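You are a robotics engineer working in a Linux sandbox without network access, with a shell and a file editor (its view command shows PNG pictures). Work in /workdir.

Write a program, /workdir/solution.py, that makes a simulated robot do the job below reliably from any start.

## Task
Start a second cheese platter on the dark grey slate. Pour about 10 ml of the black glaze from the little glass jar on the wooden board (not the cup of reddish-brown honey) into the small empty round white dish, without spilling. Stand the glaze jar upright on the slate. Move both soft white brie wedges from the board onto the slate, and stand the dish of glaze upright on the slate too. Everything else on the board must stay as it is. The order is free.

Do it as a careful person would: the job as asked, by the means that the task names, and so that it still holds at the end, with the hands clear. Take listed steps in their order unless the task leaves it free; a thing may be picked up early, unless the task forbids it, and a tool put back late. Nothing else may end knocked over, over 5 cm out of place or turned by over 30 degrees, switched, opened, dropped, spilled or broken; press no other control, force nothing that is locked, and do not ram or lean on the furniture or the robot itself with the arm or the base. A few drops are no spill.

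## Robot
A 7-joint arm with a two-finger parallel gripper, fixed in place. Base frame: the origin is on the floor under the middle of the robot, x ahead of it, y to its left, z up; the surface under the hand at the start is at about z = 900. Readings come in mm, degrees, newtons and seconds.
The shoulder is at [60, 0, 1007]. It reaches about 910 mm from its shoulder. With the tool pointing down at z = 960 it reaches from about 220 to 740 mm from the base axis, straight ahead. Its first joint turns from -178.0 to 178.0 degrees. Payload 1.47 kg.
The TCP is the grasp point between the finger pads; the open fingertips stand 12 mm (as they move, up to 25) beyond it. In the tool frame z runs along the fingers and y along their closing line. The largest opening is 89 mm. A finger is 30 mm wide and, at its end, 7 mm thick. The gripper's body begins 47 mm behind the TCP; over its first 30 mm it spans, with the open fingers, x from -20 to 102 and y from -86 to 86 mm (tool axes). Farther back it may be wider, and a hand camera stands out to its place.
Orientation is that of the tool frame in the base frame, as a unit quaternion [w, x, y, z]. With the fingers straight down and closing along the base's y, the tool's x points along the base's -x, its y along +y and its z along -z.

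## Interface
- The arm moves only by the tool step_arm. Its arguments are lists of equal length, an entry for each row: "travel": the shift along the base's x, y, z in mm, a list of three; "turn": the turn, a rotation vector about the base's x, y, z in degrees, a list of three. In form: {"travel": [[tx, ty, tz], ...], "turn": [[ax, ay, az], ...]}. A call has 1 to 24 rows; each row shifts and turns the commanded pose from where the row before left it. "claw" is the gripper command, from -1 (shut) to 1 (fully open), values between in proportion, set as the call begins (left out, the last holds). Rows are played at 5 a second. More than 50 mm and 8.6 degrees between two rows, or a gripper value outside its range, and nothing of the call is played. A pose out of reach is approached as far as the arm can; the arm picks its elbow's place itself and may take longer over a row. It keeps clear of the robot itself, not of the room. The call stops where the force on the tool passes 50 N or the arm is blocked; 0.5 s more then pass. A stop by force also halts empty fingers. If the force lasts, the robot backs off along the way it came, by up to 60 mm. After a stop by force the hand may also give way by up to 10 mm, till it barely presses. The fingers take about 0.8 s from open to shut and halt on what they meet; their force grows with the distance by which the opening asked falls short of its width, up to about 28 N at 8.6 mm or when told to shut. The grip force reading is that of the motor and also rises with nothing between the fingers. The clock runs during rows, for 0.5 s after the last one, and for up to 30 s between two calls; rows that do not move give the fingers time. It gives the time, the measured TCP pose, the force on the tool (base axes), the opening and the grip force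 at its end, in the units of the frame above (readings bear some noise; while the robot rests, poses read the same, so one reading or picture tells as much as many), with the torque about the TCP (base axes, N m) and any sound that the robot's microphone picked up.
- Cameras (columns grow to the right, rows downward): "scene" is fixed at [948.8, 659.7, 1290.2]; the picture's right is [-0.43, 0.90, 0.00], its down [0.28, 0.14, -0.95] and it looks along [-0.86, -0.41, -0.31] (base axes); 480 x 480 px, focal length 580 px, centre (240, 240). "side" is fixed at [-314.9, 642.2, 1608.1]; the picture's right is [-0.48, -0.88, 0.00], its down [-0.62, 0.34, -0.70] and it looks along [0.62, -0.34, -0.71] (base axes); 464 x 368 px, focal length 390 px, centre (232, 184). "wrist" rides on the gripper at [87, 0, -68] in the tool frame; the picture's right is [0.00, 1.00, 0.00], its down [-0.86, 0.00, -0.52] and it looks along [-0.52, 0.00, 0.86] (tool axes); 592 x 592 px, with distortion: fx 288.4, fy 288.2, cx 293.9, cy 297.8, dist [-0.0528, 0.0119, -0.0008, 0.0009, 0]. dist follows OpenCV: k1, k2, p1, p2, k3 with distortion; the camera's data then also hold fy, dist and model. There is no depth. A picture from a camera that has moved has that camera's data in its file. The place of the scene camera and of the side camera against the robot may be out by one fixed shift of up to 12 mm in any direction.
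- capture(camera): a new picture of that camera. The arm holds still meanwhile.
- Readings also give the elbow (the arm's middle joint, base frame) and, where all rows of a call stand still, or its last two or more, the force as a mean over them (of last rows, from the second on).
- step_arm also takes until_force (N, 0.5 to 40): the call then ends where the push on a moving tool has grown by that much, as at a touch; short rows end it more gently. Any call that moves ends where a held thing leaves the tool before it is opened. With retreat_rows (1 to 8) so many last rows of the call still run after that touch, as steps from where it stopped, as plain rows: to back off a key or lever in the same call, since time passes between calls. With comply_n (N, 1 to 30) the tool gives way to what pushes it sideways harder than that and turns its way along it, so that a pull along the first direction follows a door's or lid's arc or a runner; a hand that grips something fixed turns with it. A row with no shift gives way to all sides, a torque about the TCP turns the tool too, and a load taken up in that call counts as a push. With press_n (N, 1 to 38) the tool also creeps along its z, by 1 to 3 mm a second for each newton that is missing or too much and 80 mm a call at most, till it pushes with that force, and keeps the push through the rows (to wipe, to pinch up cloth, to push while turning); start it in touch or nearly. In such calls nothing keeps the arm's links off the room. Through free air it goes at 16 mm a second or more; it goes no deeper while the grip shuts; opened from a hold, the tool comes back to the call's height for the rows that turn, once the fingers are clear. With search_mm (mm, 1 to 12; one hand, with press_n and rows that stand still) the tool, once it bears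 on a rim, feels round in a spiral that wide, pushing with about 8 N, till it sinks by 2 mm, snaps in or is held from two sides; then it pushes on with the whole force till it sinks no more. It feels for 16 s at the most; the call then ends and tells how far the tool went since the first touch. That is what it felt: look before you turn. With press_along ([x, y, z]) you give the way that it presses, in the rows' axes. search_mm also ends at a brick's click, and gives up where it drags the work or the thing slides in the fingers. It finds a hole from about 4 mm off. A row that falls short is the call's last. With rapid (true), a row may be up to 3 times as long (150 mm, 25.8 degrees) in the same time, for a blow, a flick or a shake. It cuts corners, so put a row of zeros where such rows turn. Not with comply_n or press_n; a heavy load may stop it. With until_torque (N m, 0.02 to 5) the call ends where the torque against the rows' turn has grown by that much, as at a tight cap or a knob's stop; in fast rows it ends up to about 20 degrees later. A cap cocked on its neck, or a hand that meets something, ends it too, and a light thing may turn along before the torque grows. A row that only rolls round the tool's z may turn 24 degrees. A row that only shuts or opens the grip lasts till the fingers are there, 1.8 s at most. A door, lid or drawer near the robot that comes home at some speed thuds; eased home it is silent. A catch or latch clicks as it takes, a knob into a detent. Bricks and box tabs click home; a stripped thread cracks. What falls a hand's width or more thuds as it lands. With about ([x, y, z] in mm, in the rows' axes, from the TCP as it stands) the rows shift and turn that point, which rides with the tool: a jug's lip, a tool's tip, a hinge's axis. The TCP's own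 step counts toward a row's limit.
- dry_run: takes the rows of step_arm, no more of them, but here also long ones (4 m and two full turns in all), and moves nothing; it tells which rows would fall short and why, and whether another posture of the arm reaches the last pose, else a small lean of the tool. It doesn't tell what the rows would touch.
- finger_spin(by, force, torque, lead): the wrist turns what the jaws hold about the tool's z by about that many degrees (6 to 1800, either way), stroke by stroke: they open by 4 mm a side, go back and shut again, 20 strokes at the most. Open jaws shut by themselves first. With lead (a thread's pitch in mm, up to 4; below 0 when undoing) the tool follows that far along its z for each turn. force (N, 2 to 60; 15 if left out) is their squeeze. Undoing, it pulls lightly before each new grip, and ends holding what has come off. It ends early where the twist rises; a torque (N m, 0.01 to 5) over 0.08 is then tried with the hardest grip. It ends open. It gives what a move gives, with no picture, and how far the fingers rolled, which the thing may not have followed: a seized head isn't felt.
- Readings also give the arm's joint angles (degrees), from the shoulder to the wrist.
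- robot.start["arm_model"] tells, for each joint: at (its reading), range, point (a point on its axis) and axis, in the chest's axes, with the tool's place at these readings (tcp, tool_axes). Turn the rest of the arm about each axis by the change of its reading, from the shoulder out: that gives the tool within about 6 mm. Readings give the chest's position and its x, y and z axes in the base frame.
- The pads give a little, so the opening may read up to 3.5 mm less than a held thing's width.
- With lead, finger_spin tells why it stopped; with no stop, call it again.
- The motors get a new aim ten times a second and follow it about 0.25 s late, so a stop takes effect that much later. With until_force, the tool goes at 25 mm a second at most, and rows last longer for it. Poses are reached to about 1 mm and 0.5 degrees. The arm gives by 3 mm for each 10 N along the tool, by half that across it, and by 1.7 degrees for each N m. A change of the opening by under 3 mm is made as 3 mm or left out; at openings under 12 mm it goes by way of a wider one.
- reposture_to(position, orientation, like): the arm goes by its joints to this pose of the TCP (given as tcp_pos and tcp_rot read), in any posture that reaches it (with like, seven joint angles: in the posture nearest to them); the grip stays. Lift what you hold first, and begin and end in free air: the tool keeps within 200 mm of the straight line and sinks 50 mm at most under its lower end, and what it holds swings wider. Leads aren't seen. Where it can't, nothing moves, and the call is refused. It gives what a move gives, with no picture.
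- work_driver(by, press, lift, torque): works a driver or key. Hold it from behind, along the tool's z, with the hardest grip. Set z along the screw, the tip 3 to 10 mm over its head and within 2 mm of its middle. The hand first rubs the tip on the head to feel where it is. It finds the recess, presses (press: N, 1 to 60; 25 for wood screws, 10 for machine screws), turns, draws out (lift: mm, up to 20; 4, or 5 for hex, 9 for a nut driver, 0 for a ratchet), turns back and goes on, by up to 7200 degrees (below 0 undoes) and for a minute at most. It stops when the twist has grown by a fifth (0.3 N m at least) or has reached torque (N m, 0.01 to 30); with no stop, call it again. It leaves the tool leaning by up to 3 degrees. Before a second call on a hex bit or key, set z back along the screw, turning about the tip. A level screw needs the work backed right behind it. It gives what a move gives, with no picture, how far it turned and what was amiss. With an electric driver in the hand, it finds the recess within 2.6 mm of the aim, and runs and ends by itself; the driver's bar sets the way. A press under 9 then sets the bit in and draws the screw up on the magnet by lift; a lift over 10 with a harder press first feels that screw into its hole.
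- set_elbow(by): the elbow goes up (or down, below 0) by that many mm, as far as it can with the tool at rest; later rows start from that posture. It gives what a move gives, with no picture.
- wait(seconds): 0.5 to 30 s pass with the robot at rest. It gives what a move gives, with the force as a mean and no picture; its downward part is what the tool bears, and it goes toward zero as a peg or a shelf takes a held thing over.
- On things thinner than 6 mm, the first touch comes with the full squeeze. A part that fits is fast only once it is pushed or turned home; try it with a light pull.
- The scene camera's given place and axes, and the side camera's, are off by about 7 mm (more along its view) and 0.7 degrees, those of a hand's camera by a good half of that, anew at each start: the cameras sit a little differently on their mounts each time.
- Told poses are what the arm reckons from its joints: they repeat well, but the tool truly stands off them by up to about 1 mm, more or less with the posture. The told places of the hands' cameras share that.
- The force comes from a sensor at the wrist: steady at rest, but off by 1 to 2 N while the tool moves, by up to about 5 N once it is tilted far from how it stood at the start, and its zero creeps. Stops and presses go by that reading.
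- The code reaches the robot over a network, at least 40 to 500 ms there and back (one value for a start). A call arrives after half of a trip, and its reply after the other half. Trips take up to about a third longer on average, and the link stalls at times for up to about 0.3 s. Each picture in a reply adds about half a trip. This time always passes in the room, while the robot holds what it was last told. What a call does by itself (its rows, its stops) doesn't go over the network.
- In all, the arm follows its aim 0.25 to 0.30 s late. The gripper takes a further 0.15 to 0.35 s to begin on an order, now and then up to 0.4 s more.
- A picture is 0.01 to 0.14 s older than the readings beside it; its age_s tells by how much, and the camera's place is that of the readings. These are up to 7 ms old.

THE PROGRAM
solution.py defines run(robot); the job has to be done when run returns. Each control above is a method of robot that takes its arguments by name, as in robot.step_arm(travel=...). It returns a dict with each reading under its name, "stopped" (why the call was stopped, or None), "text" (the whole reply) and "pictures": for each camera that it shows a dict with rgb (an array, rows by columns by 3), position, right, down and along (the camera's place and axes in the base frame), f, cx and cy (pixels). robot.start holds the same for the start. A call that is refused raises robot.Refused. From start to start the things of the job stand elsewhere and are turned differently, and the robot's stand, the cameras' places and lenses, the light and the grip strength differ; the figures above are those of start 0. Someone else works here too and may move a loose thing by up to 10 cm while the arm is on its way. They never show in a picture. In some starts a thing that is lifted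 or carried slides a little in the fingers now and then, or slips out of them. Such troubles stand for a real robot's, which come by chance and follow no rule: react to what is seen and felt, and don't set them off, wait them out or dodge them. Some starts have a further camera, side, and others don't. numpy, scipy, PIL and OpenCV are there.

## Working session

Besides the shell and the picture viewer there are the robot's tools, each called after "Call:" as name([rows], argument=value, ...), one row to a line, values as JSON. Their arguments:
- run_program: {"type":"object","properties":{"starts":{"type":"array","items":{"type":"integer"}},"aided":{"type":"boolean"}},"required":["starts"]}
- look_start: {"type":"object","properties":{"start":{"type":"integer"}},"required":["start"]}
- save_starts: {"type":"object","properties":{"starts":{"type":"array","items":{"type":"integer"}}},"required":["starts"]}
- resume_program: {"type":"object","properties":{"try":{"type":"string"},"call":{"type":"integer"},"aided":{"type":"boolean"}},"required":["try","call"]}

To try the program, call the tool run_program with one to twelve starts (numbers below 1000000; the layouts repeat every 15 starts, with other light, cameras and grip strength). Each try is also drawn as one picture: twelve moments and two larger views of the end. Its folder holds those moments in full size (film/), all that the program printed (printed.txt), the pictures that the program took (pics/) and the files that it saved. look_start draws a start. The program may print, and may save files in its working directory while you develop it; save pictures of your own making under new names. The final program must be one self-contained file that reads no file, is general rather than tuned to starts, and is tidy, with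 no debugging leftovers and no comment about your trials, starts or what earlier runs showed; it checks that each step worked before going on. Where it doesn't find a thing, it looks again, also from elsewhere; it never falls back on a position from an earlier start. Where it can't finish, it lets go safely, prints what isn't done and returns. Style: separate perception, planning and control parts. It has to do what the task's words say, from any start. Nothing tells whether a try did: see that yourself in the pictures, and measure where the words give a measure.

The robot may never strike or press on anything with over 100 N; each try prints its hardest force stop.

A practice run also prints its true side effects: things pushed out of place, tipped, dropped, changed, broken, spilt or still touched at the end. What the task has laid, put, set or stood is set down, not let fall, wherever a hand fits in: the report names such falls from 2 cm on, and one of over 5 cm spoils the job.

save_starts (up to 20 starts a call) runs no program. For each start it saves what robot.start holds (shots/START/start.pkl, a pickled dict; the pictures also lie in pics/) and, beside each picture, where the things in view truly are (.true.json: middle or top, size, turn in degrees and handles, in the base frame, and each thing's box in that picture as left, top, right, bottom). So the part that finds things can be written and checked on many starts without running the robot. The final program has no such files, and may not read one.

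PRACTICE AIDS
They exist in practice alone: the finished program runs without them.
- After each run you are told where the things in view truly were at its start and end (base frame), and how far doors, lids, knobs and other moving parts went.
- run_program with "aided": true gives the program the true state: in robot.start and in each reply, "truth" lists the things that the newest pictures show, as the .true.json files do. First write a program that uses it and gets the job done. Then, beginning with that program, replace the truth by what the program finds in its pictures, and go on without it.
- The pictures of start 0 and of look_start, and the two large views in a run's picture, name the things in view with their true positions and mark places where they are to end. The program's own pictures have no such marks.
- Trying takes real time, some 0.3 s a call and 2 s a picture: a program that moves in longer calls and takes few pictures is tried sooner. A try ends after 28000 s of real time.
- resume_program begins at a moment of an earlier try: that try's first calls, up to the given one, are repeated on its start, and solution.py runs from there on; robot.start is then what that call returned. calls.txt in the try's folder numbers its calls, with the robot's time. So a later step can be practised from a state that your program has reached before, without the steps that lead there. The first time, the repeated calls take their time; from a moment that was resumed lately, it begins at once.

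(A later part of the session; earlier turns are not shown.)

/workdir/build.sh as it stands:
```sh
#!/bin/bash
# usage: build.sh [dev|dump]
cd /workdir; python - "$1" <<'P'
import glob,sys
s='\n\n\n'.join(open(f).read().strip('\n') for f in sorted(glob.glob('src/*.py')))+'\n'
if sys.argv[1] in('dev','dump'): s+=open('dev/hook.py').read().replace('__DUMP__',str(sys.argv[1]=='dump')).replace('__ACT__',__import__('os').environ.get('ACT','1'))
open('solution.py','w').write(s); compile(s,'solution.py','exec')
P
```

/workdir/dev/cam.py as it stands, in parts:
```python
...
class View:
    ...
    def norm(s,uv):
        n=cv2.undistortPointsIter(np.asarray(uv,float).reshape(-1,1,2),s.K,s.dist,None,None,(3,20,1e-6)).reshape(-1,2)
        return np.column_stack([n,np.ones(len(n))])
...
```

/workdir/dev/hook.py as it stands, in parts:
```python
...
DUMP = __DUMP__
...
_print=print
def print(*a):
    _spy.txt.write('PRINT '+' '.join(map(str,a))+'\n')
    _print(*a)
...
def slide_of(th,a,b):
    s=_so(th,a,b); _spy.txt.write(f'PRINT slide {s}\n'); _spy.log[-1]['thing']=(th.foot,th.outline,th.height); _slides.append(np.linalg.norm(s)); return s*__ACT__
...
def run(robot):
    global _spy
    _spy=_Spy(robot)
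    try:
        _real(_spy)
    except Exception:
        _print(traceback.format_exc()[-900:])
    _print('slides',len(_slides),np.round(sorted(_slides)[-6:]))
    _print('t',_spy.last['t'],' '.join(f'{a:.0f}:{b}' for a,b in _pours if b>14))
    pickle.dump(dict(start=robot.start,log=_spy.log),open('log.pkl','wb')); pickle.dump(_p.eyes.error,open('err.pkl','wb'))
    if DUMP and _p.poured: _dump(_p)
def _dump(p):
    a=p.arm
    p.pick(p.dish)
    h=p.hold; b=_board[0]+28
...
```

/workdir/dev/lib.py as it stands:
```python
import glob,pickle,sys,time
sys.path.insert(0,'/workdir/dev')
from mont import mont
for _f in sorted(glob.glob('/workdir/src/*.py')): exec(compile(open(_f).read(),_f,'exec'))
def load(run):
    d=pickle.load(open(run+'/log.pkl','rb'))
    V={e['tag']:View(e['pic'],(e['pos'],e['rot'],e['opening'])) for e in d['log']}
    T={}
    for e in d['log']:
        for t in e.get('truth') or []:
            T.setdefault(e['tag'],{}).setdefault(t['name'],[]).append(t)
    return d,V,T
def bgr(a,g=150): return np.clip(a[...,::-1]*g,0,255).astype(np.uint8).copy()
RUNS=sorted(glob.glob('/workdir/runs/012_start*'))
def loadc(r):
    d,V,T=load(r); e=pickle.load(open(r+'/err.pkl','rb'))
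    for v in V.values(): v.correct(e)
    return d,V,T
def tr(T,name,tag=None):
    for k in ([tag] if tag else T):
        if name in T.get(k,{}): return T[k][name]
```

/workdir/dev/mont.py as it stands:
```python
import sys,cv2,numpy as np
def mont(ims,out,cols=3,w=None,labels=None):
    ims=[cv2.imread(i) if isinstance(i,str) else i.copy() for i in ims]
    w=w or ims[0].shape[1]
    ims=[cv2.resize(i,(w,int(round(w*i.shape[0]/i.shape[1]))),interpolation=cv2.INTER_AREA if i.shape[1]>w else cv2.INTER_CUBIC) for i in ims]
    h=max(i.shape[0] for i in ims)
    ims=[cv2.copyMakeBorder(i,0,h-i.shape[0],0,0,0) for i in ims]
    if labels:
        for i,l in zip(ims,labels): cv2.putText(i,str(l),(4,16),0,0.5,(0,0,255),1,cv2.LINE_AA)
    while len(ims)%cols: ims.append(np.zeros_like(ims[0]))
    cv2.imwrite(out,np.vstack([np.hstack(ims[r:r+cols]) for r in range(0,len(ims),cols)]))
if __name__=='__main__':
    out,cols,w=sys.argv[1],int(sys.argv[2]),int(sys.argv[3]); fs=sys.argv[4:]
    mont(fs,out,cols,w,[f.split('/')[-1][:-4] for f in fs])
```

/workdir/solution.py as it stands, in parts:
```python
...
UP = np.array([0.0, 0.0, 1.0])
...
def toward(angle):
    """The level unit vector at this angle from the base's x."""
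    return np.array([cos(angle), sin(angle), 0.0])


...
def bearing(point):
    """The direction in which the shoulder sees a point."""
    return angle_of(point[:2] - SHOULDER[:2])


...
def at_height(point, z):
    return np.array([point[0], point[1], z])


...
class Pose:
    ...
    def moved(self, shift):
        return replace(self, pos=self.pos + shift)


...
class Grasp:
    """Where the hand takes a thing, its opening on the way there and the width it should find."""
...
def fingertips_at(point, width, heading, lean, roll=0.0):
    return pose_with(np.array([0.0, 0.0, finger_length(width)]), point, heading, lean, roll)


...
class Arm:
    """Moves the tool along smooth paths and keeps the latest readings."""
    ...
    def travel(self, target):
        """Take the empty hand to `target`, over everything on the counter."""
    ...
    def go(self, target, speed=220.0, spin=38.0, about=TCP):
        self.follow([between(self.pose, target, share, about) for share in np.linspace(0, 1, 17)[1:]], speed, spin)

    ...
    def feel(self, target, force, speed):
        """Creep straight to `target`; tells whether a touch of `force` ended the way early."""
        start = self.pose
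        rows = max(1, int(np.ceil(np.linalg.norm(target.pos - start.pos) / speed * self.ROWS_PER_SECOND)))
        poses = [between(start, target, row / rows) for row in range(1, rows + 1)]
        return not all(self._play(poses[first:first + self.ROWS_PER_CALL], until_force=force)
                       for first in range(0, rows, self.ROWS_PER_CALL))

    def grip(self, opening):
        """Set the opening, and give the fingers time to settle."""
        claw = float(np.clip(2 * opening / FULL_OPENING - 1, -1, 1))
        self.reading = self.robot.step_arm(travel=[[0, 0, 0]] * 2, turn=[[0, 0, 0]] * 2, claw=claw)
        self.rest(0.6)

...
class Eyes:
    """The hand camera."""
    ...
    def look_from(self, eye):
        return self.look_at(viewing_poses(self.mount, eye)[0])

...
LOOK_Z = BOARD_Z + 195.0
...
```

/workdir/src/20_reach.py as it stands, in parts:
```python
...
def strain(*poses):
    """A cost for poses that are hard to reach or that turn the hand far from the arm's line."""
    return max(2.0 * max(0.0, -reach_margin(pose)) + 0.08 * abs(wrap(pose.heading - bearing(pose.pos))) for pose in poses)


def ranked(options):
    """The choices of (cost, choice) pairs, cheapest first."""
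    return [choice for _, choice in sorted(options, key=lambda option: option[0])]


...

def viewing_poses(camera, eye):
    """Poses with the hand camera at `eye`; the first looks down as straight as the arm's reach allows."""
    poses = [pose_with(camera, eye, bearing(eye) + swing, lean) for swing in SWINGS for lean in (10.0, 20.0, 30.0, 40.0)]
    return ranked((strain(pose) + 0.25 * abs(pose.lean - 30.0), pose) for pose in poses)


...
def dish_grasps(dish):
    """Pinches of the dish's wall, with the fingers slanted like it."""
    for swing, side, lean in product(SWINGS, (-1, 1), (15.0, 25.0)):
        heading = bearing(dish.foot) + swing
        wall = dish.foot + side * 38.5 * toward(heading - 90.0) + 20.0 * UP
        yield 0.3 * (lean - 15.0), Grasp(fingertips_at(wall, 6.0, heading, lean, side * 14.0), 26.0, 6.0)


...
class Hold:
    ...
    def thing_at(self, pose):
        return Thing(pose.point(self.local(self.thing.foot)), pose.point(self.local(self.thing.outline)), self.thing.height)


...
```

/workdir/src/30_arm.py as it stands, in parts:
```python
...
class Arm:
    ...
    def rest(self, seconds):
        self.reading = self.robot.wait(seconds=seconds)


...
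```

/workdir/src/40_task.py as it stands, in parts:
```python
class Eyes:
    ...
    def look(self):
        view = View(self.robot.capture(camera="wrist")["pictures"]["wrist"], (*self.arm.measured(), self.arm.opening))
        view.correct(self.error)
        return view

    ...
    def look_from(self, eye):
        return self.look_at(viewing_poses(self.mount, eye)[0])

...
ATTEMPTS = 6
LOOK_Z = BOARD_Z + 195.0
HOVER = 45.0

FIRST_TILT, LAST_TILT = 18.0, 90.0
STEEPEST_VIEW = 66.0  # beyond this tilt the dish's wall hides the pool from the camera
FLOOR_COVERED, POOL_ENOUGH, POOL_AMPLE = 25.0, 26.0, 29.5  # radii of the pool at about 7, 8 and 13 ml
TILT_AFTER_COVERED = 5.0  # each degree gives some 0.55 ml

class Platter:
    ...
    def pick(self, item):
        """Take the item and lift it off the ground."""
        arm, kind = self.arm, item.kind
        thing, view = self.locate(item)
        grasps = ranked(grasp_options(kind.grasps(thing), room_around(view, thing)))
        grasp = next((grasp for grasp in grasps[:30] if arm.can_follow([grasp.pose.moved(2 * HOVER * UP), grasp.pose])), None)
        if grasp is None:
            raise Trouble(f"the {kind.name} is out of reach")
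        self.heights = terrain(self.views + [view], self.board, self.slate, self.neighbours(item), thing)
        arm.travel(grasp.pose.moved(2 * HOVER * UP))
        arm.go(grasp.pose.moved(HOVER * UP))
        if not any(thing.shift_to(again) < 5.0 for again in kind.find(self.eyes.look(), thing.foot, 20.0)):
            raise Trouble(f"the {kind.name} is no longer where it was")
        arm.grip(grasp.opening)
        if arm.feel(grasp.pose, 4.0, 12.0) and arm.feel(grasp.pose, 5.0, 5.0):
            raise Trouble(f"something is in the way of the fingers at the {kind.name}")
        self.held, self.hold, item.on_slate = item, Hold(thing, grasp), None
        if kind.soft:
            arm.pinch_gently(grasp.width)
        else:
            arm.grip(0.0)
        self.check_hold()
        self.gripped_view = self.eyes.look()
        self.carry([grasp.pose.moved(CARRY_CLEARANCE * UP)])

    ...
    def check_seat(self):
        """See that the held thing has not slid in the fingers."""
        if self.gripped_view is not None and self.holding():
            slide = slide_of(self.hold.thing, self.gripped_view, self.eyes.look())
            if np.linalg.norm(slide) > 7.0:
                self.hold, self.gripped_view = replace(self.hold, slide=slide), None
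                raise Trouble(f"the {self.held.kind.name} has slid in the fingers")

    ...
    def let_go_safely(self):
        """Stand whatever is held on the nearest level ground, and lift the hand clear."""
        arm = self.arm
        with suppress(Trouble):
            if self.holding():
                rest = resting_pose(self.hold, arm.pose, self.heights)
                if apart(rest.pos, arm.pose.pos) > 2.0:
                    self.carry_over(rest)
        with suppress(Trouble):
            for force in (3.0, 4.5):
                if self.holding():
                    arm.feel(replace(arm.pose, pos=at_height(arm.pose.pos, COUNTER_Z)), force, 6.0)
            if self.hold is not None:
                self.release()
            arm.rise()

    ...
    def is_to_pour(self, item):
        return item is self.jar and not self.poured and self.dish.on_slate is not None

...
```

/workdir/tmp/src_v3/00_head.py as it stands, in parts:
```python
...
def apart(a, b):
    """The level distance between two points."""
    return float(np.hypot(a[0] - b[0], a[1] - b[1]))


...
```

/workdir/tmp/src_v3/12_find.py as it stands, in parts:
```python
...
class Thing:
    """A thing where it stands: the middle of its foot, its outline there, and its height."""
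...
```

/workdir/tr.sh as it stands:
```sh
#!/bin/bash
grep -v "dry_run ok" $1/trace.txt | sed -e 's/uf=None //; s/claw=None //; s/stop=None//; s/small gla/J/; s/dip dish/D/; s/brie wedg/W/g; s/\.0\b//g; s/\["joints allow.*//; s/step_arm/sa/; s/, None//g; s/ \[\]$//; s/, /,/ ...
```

```bash
cd /workdir/dev && cat > t22.py <<'E'
from lib import *
np.set_printoptions(precision=0,suppress=True)
for r in sys.argv[1:]:
    d,V,T=loadc(r); print(r[-11:]); line=''
    for i,e in enumerate(d['log']):
        if 'thing' not in e: continue
        if 'thing' not in d['log'][i-1]: ref=d['log'][i-1]; print(line); line=''
        th=Thing(*e['thing']); nm={29.5:'dip dish',39.:'small glaze jar',19.:'brie wedge'}[th.height]
        def loc(e):
            c=[t for t in e['truth'] if t['name']==nm]
            if not c: return np.full(3,np.nan),0
            t=min(c,key=lambda t:np.linalg.norm(np.array(t['centre'])-e['pos'])); return (np.array(t['centre'])-e['pos'])@e['rot']@ref['rot'].T,t.get('tilt')
        true=loc(e)[0]-loc(ref)[0]
        line+=f" {nm[:3] if not line else ''} {slide_of(th,V[ref['tag']],V[e['tag']])[2]:.0f}|{true[2]:.0f}/{loc(e)[1] or ''}"
    print(line)
E
python t22.py ../runs/022_start*
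```

```text
022_start52

 dip -0|-0/  -2|-0/1  -12|-6/4  -12|-6/4  -16|-6/4
 sma -0|0/  -0|1/  -0|0/  -2|0/  -4|0/
 bri -0|-1/  -0|-1/  -0|-0/  -0|-1/  -0|-1/  -0|-0/  -0|-0/  -0|-0/  -0|-1/
 bri -0|-1/  -0|-1/  -0|0/  -0|-1/  -0|0/  -2|0/  -0|-0/  -0|-0/
022_start67

 dip -0|0/1  -0|-0/  -0|-0/1  -0|-0/  -0|-0/
 sma -0|0/  -0|0/  -0|1/  -0|1/  -0|1/
 bri -0|-1/  -0|-0/  -0|-1/  -0|-1/  -0|-0/  -0|-1/  -0|-0/  -0|-1/
 bri -0|-1/  -0|-1/  -0|-0/  -0|-1/  -0|-0/  -0|-0/  -0|-1/  -0|-0/
022_start68

 dip -0|0/3  -0|0/3  -0|0/3  -0|0/3  -0|1/3  -0|-0/3  -0|-0/3  -0|-0/3  2|0/3
 sma -0|0/  -0|0/  -0|0/  -0|0/  -0|0/  -2|1/  -6|1/
 bri -0|-0/  -0|-1/  -0|0/  -0|-1/  -0|-0/  -0|0/
 bri -0|-0/  -0|-0/  -0|-0/  -0|0/  -0|1/
022_start69

 dip -0|0/1  -0|1/1  -0|0/1  -0|0/1  -0|-0/1  -0|0/1
 sma -0|-1/  -2|-1/  -0|-0/  -0|-1/  -4|-1/
 bri -0|-0/  -0|-0/  -0|-1/  -0|-1/  -0|-1/  -0|-1/  2|-1/
 bri -0|-0/  -0|-1/  -0|-0/  -0|-1/  -0|-1/  -0|-1/  -0|-1/  -0|-1/
022_start70

 dip -28|-11/7  -24|-10/6  -24|-10/6  -18|-10/6  -22|-10/6  -24|-10/6  -16|-10/6  -20|-10/6
 sma -0|-0/  -0|-1/  -2|-1/  -0|-0/  -2|0/  -0|-0/
 bri -0|-1/  -0|-1/  -0|-0/  -0|-0/  -0|-1/  -0|-1/  -0|-0/
 bri -0|-0/  -0|-1/  -0|-1/  -0|0/  -0|-1/  -0|-0/  -0|0/  -0|-0/
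022_start71

 dip -0|-0/2  -0|-1/1  -2|-0/1  -2|-0/1
 sma -0|-1/  -32|-33/  -32|-33/
 sma -0|-1/  -0|-1/  -0|-1/  -0|-0/  -4|-1/
 bri -0|-1/  -0|-1/  -0|-1/  -0|-0/  -0|-0/
 bri -0|-1/  -0|-1/  -0|-1/  -0|-1/  -0|-1/  -0|-1/  2|-1/  2|-1/
```

```bash
cd /workdir && ./tr.sh runs/022_start70 130 | grep -m1 -B6 -A32 "capture check_seat" | sed 's/j=.*//; s/,(.W.*//; s/(.J.,[^)]*),//' ; echo;  ./tr.sh runs/022_start52 130 | grep -m1 -B5 -A22 "capture check_seat" | sed 's/j=.*//; s/,(.W.*//; s/(.J.,[^)]*),//'
```

```text
25 wait t=40.7 rows=0 pos=[218,711.2,989] w=26 g=0 F=[0.2,0.1,0.6] 
26 sa t=45.3 rows=19 uf=4 pos=[218,711.2,942.6] w=26 g=0 F=[0.2,0.1,0.7] 
27 sa t=47 rows=2 claw=0 pos=[217.7,711.3,942.6] w=6.7 g=23.8 F=[0,0,0.6] 
28 wait t=48.4 rows=0 pos=[217.8,711.3,942.6] w=6.7 g=24.6 F=[0.2,0.1,0.6] 
29 capture pick/bring [('D',[176,723,916],2)
30 sa t=50.5 rows=5 uf=5 pos=[217.7,711.5,955.6] w=6.1 g=23.3 F=[0.2,0,-0.3] 
31 capture check_seat/carry/pick/bring [('D',[177,723,918],7)
PRINT slide [-12.5  -1.5 -28. ]
33 sa t=55.7 rows=16 uf=5 pos=[235.4,657,955.8] w=6.1 g=23.5 F=[0.2,0,-0.3] 
34 capture check_seat/carry/carry_over/stand_on_slate [('D',[195,673,919],6)
PRINT slide [-10.   -1.5 -24. ]
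35 sa t=60.3 rows=16 uf=5 pos=[254.9,603.8,956.1] w=6.1 g=23.6 F=[0,-0.1,-0.1] 
36 capture check_seat/carry/carry_over/stand_on_slate [('D',[217,624,919],6)
PRINT slide [-10.5  -1.5 -24. ]
37 sa t=64.8 rows=15 uf=5 pos=[272.2,554.7,955.5] w=6.1 g=23.1 F=[0.2,-0.1,0] 
38 capture check_seat/carry/carry_over/stand_on_slate [('D',[236,578,919],6)
PRINT slide [ -5.  -1. -18.]
39 sa t=69.6 rows=17 uf=5 pos=[294.2,501.1,955.9] w=6.1 g=23 F=[0,-0.1,0] 
40 capture check_seat/carry/carry_over/stand_on_slate [('D',[260,527,919],6)
PRINT slide [ -9.   -1.5 -22. ]
41 sa t=74.5 rows=17 uf=5 pos=[317,450.5,964.9] w=6.1 g=23.6 F=[0.1,0,0.1] 
42 capture check_seat/carry/carry_over/stand_on_slate [('D',[284,478,928],6)
PRINT slide [-10.5  -1.5 -24. ]
43 sa t=79.5 rows=17 uf=5 pos=[341.5,398.5,965] w=6.1 g=23.6 F=[0,-0.2,0] 
44 capture check_seat/carry/carry_over/stand_on_slate [('D',[310,427,928],6)
PRINT slide [ -3.   -0.5 -16. ]
45 sa t=84.4 rows=17 uf=5 pos=[370.2,346.8,965] w=6.1 g=23.9 F=[0,-0.2,0] 
46 capture check_seat/carry/carry_over/stand_on_slate [('D',[339,376,928],6)
PRINT slide [ -6.   -0.5 -20. ]
47 sa t=87.8 rows=15 uf=3 pos=[371.1,346.4,957.8] w=6.1 g=22.8 F=[0.2,-0.2,1.6] 
48 sa t=89.7 rows=8 uf=4.5 pos=[370.9,346.2,957.5] w=6.1 g=23.5 F=[-0.1,0,1.9] 
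49 sa t=91.5 rows=2 claw=26 pos=[370.9,346.2,957.5] w=26 g=0.1 F=[0,-0.1,1] 
50 wait t=92.8 rows=0 pos=[370.9,346.2,957.5] w=26 g=0.1 F=[0,-0.1,0.9] 
51 sa t=94.9 rows=7 pos=[370.7,346.1,1001.7] w=26 g=0 F=[-0.1,-0.2,1] 
52 sa t=96.1 rows=2 pos=[370.5,346.3,1015.8] w=26 g=0.1 F=[-0.1,-0.3,1] 
53 sa t=97.5 rows=3 pos=[370.7,345.8,1065] w=26 g=0.1 F=[0,-0.2,0.9] 
54 reposture_to t=99.2 rows=0 pos=[298,246.2,1097.8] w=26 g=0.1 F=[-0.6,-0.5,1.4] 
55 sa t=101 rows=2 claw=89 pos=[298.3,246.3,1097.9] w=88.8 g=0 F=[-0.5,-0.4,1.2] 
56 wait t=102.4 rows=0 pos=[298.3,246.3,1097.9] w=88.8 g=0 F=[-0.5,-0.4,1.3] 

26 sa t=43.1 rows=19 uf=4 pos=[-13.8,502.9,943.6] w=26.4 g=0 F=[0.1,0.8,-0.1] 
27 sa t=44.9 rows=2 claw=0 pos=[-13.8,503,943.9] w=6.5 g=27.7 F=[0.6,1,0.3] 
28 wait t=46.2 rows=0 pos=[-13.8,503,944] w=6.5 g=27.6 F=[0.6,0.8,0.5] 
29 capture pick/bring [('D',[29,511,915],0)
30 sa t=48.2 rows=5 uf=5 pos=[-13.5,503.3,956.2] w=6.5 g=27.3 F=[0.1,0.7,-1.1] 
31 capture check_seat/carry/pick/bring [('D',[29,511,927],0)
PRINT slide [-0.5  0.  -0. ]
33 sa t=54.5 rows=22 uf=5 pos=[38.5,502.6,961.4] w=6 g=27.4 F=[0.1,0.7,-1] 
34 capture check_seat/carry/carry_over/stand_on_slate [('D',[81,510,932],1)
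PRINT slide [ 1.5 -0.5 -2. ]
35 sa t=59.5 rows=18 uf=5 pos=[97.3,499.3,966.1] w=6 g=27.1 F=[0,0.8,-1.1] 
36 capture check_seat/carry/carry_over/stand_on_slate [('D',[140,504,931],4)
PRINT slide [  4.  -1. -12.]
37 sa t=64.5 rows=18 uf=5 pos=[160.5,493.7,966] w=6 g=27.6 F=[-0.1,0.8,-1.1] 
38 capture check_seat/carry/carry_over/stand_on_slate [('D',[204,492,931],4)
PRINT slide [  4.5  -1.  -12. ]
39 sa t=69.5 rows=18 uf=5 pos=[222.3,482.8,965.6] w=6 g=27.3 F=[0,1,-1.1] 
40 capture check_seat/carry/carry_over/stand_on_slate [('D',[264,471,930],4)
PRINT slide [  8.   -1.5 -16. ]
41 sa t=72.9 rows=15 uf=3 pos=[222,482.7,958.3] w=6 g=27.7 F=[-0.1,0.8,-0.6] 
42 sa t=74.7 rows=8 uf=4.5 pos=[221.6,483.2,957.1] w=6 g=27.1 F=[0.1,0.9,0.4] 
43 sa t=76.5 rows=2 claw=26 pos=[222.3,482.5,957.2] w=25.9 g=0.1 F=[0.2,1,-0.3] 
44 wait t=77.8 rows=0 pos=[222.3,482.4,957.1] w=25.9 g=0.1 F=[0.2,1,-0.4] 
45 sa t=79.9 rows=7 pos=[222,482.2,1002.1] w=25.9 g=0.1 F=[0.1,1,-0.4] 
46 sa t=81.1 rows=2 pos=[222.2,482.1,1015.7] w=25.9 g=0 F=[0.3,0.8,-0.4] 
47 sa t=82.6 rows=3 pos=[221.7,482.2,1066.3] w=25.9 g=0 F=[0.2,1.1,-0.4] 
48 reposture_to t=84.4 rows=0 pos=[217.1,327.3,1098.1] w=25.9 g=0.1 F=[0,1.3,-0.6] 
49 sa t=86.5 rows=2 claw=89 pos=[217.2,327.6,1098.2] w=88.3 g=0 F=[0,1.4,-0.5] 
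```

```bash
cd /workdir && ./build.sh && cat >> solution.py <<'E'

def run(robot):
    arm=Arm(robot); eyes=Eyes(robot,arm)
    def tr():
        o=robot.capture(camera='wrist')
        t=[t for t in o['truth'] if t['name']=='dip dish'][0]; return np.array(t['centre'],float),t.get('tilt')
    c=[np.array(t['centre'],float) for t in robot.start['truth'] if t['name']=='dip dish']
    c=c[0] if c else np.array([175.,723,915])
    eyes.look_from(at_height(c,LOOK_Z)); c,_=tr(); eyes.look_from(at_height(c,LOOK_Z)); c,_=tr()
    for z,r,roll,lean in [(20,38.5,14,15),(17,37.7,14,15),(14,37,14,15),(11,36,14,15),(17,37.3,18,15),(14,36.2,18,15),(11,35,18,15),(17,37,22,15),(14,35.5,22,15),(17,38,10,15),(14,37,14,5),(14,36.2,18,5),(14,37,14,25),(14,36.2,18,25),(20,38.5,14,15)]:
        for side in (-1,):
            foot=at_height(c,900.); h=bearing(foot)
            g=Grasp(fingertips_at(foot+side*r*toward(h-90)+z*UP,6.,h,lean,side*roll),26.,6.)
            try:
                arm.travel(g.pose.moved(45*UP)); arm.grip(26)
                touch=arm.feel(g.pose,4.,12.); dz=arm.pose.pos[2]-g.pose.pos[2]
                arm.grip(0); a=tr(); w0=arm.opening; F=arm.reading['ft_force']
                arm.go(g.pose.moved(20*UP),speed=25); b=tr(); w1=arm.opening
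                arm.go(g.pose.moved(20*UP-50*toward(h)),speed=100); arm.go(g.pose.moved(20*UP),speed=100); d=tr()
                print(z,r,roll,lean,'touch',touch,round(dz,1),'grip',a[0]-c,a[1],w0,F,'lift',(b[0]-c)[2]-20,b[1],w1,'moved',(d[0]-c)[2]-20,d[1],arm.opening,arm.squeeze)
            except Trouble as t: print(z,r,roll,lean,t)
            arm.feel(g.pose,3.,10.); arm.grip(26); arm.go(g.pose.moved(45*UP)); c,_=tr()
E
```

```text
(no output)
```

Call:
run_program(starts=[70,52], aided=true)

```text
start 70: the program ran to its end; ended at 395 s after 256 calls; force stops 0; side effects: none; picture: runs/023_start70/film.png
truly, at the start (base frame, mm): small glaze jar middle [406.0, 614.0, 935.0], turned -45.0 degrees; dip dish middle [175.0, 723.0, 915.0], turned -134.0 degrees; slate top [347.0, 296.0, 909.0], turned 118.0 degrees; brie wedge middle [486.0, 549.0, 926.0]; brie wedge middle [474.0, 596.0, 926.0]; slate middle [347.0, 296.0, 904.0], turned 118.0 degrees; cheese crumb middle [511.0, 454.0, 918.0], turned -45.0 degrees
truly, at the end (base frame, mm): small glaze jar middle [406.0, 614.0, 935.0], turned -45.0 degrees; dip dish middle [147.0, 684.0, 915.0], turned 149.0 degrees; slate top [347.0, 296.0, 909.0], turned 118.0 degrees; brie wedge middle [486.0, 549.0, 926.0]; brie wedge middle [474.0, 596.0, 926.0]; cured ham slice middle [13.0, 867.0, 904.0], its own corners [[64.0, 849.0, 904.0], [-4.0, 911.0, 904.0], [-36.0, 884.0, 904.0], [34.0, 812.0, 904.0]], 100% lying open; cured ham slice middle [28.0, 890.0, 905.0], its own corners [[80.0, 875.0, 904.0], [2.0, 940.0, 904.0], [-21.0, 905.0, 906.0], [47.0, 841.0, 905.0]], 100% lying open; cured ham slice middle [52.0, 906.0, 905.0], its own corners [[106.0, 885.0, 904.0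], [34.0, 960.0, 904.0], [7.0, 924.0, 906.0], [68.0, 860.0, 906.0]], 100% lying open; ham tray middle [61.0, 917.0, 908.0], turned 46.0 degrees; emmental wedge middle [356.0, 665.0, 924.0], turned -45.0 degrees; cured ham slice middle [74.0, 924.0, 905.0], its own corners [[125.0, 906.0, 904.0], [54.0, 975.0, 904.0], [26.0, 938.0, 906.0], [93.0, 876.0, 906.0]], 100% lying open; emmental wedge middle [380.0, 693.0, 935.0], turned -44.0 degrees; cured ham slice middle [88.0, 949.0, 905.0], its own corners [[137.0, 930.0, 904.0], [67.0, 999.0, 904.0], [33.0, 966.0, 906.0], [109.0, 901.0, 906.0]], 100% lying open; cured ham slice middle [107.0, 970.0, 905.0], its own corners [[152.0, 958.0, 904.0], [90.0, 1021.0, 904.0], [55.0, 990.0, 906.0], [124.0, 920.0, 906.0]], 100% lying open; cheddar wedge middle [451.0, 702.0, 924.0], turned -45.0 degrees; green olive middle [428.0, 786.0, 948.0], turned -145.0 degrees
20 38.5 14 15 touch False 0.0 grip [-2. -2.  1.] 1 6.3 [1.1, -0.4, 3.2] lift -7.0 3 5.7 moved -7.0 3 5.7 22.6
17 37.7 14 15 touch False 0.0 grip [-2. -2.  1.] 3 9.2 [-0.1, -0.4, 1.8] lift 1.0 3 9.2 moved 0.0 3 9.2 24.4
14 37 14 15 touch False 0.0 grip [-3. -4.  0.] 1 12.0 [-0.3, -0.3, 3.5] lift -4.0 5 11.5 moved -4.0 5 11.5 24.1
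11 36 14 15 touch False 0.0 grip [-3. -4.  0.] 0 13.7 [0.2, 0.0, 2.7] lift -5.0 8 12.8 moved -4.0 8 12.8 24.1
17 37.3 18 15 touch False 0.0 grip [-2. -3.  1.] 3 10.7 [-0.3, -0.3, 1.2] lift 1.0 3 10.7 moved 1.0 3 10.7 23.9
14 36.2 18 15 touch False 0.0 grip [-2. -4.  1.] 3 12.0 [0.3, 0.0, 3.5] lift 0.0 3 12.0 moved 0.0 3 12.0 23.6
11 35 18 15 touch False 0.0 grip [-2. -4.  0.] 0 12.4 [-0.4, -0.6, 4.1] lift -4.0 3 12.0 moved -4.0 4 12.0 24.2
17 37 22 15 touch False 0.0 grip [-2. -2.  2.] 6 10.5 [-0.7, -0.4, 0.7] lift 2.0 6 10.5 moved 2.0 6 10.5 23.5
14 35.5 22 15 touch False 0.0 grip [-2. -3.  1.] 3 12.0 [-0.4, -0.2, 3.3] lift 0.0 3 12.0 moved -1.0 6 11.5 23.8
17 38 10 15 touch False 0.0 grip [-2. -4.  1.] 4 8.8 [0.0, -0.6, 3.2] lift 0.0 3 8.8 moved 0.0 3 8.4 24.0
14 37 14 5 touch False 0.0 grip [-2. -2.  0.] 0 11.5 [-0.1, 0.6, 2.8] lift -3.0 3 11.1 moved -3.0 2 11.1 24.5
14 36.2 18 5 the arm does not reach that far
14 37 14 25 the arm does not reach that far
14 36.2 18 25 touch False 0.0 grip [-2. -5.  0.] 1 12.4 [-0.6, -0.2, 4.1] lift -2.0 1 12.4 moved -2.0 1 12.4 23.6
20 38.5 14 15 touch False 0.0 grip [-2. -2.  1.] 2 6.3 [0.5, -0.6, 2.5] lift 0.0 2 6.3 moved -1.0 2 6.3 24.0

start 52: the program ran to its end; ended at 410 s after 278 calls; force stops 0; side effects: none; picture: runs/023_start52/film.png
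truly, at the start (base frame, mm): small glaze jar middle [441.0, 579.0, 935.0], turned -45.0 degrees; dip dish middle [30.0, 511.0, 915.0], turned -151.0 degrees; slate top [247.0, 392.0, 909.0], turned 56.0 degrees; brie wedge middle [521.0, 514.0, 926.0]; brie wedge middle [509.0, 560.0, 926.0]; slate middle [247.0, 392.0, 904.0], turned 56.0 degrees
truly, at the end (base frame, mm): small glaze jar middle [441.0, 579.0, 935.0], turned -45.0 degrees; dip dish middle [30.0, 468.0, 915.0], turned 139.0 degrees; slate top [247.0, 392.0, 909.0], turned 56.0 degrees; brie wedge middle [521.0, 514.0, 926.0]; brie wedge middle [509.0, 560.0, 926.0]; slate middle [247.0, 392.0, 904.0], turned 56.0 degrees; cured ham slice middle [48.0, 831.0, 904.0], its own corners [[100.0, 814.0, 904.0], [31.0, 876.0, 904.0], [-1.0, 848.0, 904.0], [69.0, 777.0, 904.0]], 100% lying open; cured ham slice middle [64.0, 855.0, 905.0], its own corners [[116.0, 839.0, 904.0], [37.0, 905.0, 904.0], [14.0, 870.0, 906.0], [82.0, 806.0, 905.0]], 100% lying open; cured ham slice middle [88.0, 871.0, 905.0], its own corners [[141.0, 850.0, 904.0], [69.0, 925.0, 904.0], [42.0, 889.0, 906.0], [104.0, 824.0, 906.0]], 100% lying open; emmental wedge middle [391.0, 630.0, 924.0], turned -45.0 degrees; ham tray middle [97.0, 882.0, 908.0], turned 46.0 degrees
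20 38.5 14 15 touch False 0.0 grip [-2. -1.  1.] 2 6.5 [0.5, 1.2, 1.5] lift 0.0 1 6.5 moved -12.0 11 6.5 28.1
17 37.7 14 15 touch False 0.0 grip [ 0. -1.  1.] 2 6.8 [1.2, 1.0, 2.7] lift -1.0 1 6.8 moved -2.0 1 6.5 27.7
14 37 14 15 touch False 0.0 grip [-1. -4.  1.] 2 11.2 [-0.2, 1.5, 1.0] lift 1.0 2 11.2 moved 0.0 2 11.2 27.7
11 36 14 15 touch False 0.0 grip [-2. -4.  0.] 0 12.8 [0.1, 1.4, 1.5] lift -4.0 7 12.0 moved -4.0 7 12.0 27.9
17 37.3 18 15 touch False 0.0 grip [ 0. -2.  1.] 3 10.8 [0.0, 1.4, 0.3] lift 1.0 3 10.8 moved -11.0 3 4.8 26.3
14 36.2 18 15 touch False 0.0 grip [ 0. -3.  1.] 2 11.2 [0.2, 1.2, 0.6] lift 0.0 2 11.2 moved 0.0 2 11.2 27.2
11 35 18 15 touch False 0.0 grip [ 0. -4.  0.] 1 12.4 [0.3, 2.0, 2.0] lift -3.0 4 12.0 moved -3.0 4 12.0 28.1
17 37 22 15 touch False 0.0 grip [ 0. -2.  3.] 7 10.3 [0.5, 1.3, -0.2] lift 4.0 7 10.3 moved 4.0 7 10.3 28.1
14 35.5 22 15 touch False 0.0 grip [ 0. -2.  2.] 4 12.0 [0.2, 1.5, 0.8] lift 1.0 4 12.0 moved 0.0 6 12.0 28.0
17 38 10 15 touch False 0.0 grip [-1. -4.  1.] 2 7.9 [0.6, 0.3, 2.4] lift -5.0 5 6.5 moved -5.0 5 6.5 27.6
14 37 14 5 touch False 0.0 grip [ 0. -2.  0.] 0 11.2 [0.7, 1.2, 1.0] lift -2.0 3 10.8 moved -2.0 3 10.8 27.7
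14 36.2 18 5 touch False 0.0 grip [ 0. -1.  0.] 1 11.2 [0.5, 0.7, 0.9] lift 0.0 1 11.2 moved -1.0 2 11.2 27.5
14 37 14 25 touch False 0.0 grip [-2. -7.  1.] 2 12.0 [0.2, 1.2, 0.6] lift 0.0 2 12.0 moved 1.0 2 12.0 28.0
14 36.2 18 25 touch False 0.0 grip [-1. -5.  0.] 1 12.0 [0.2, 1.8, 2.2] lift -2.0 1 12.0 moved -1.0 1 12.0 28.4
20 38.5 14 15 touch False 0.0 grip [-2. -2.  0.] 1 6.5 [0.7, 0.9, 1.0] lift 0.0 1 6.5 moved -1.0 1 6.5 27.8
```

```bash
cd /workdir && python - <<'E'
def sub(f,a,b):
    s=open(f).read(); assert s.count(a)==1,(f,a,s.count(a)); open(f,'w').write(s.replace(a,b))
R='src/20_reach.py'; T='src/40_task.py'
sub(R,"side * 38.5 * toward(heading - 90.0) + 20.0 * UP","side * 36.7 * toward(heading - 90.0) + 15.0 * UP")
sub(R,"side * 14.0), 26.0, 6.0)","side * 17.0), 28.0, 6.0)")
sub(R,'''def viewing_poses(camera, eye):
    """Poses with the hand camera at `eye`; the first looks down as straight as the arm's reach allows."""''','''def viewing_pose(camera, eye):
    """The pose with the hand camera at `eye` that looks down as straight as the arm's reach allows."""''')
sub(R,"    return ranked((strain(pose) + 0.25 * abs(pose.lean - 30.0), pose) for pose in poses)\n","    return min(poses, key=lambda pose: strain(pose) + 0.25 * abs(pose.lean - 30.0))\n")
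sub(T,"viewing_poses(self.mount, eye)[0]","viewing_pose(self.mount, eye)")
sub(T,"np.linalg.norm(slide) > 7.0","np.linalg.norm(slide) > MOST_SLIDE")
sub(T,"HOVER = 45.0\n","HOVER = 45.0\nMOST_SLIDE = 9.0  # a thing that hangs lower than this in the fingers is put down and taken anew\n")
sub(T,"        self.gripped_view = self.eyes.look()\n","        self.gripped_view = self.eyes.look() if item.tries <= ATTEMPTS // 2 or self.is_to_pour(item) else None\n")
sub(T,"apart(rest.pos, arm.pose.pos) > 2.0","apart(self.hold.thing_at(rest).foot, self.hold.thing_at(arm.pose).foot) > 10.5")
sub(T,"TILT_AFTER_COVERED = 5.0","TILT_AFTER_COVERED = 3.5")
H='dev/hook.py'
sub(H,"    if DUMP and _p.poured: _dump(_p)\n","    if DUMP and _p.poured:\n        try: _p.dish.tries=9; _dump(_p)\n        except Trouble as e: _print('dump failed',e)\n")
E
./build.sh dump
```

```text
(no output)
```

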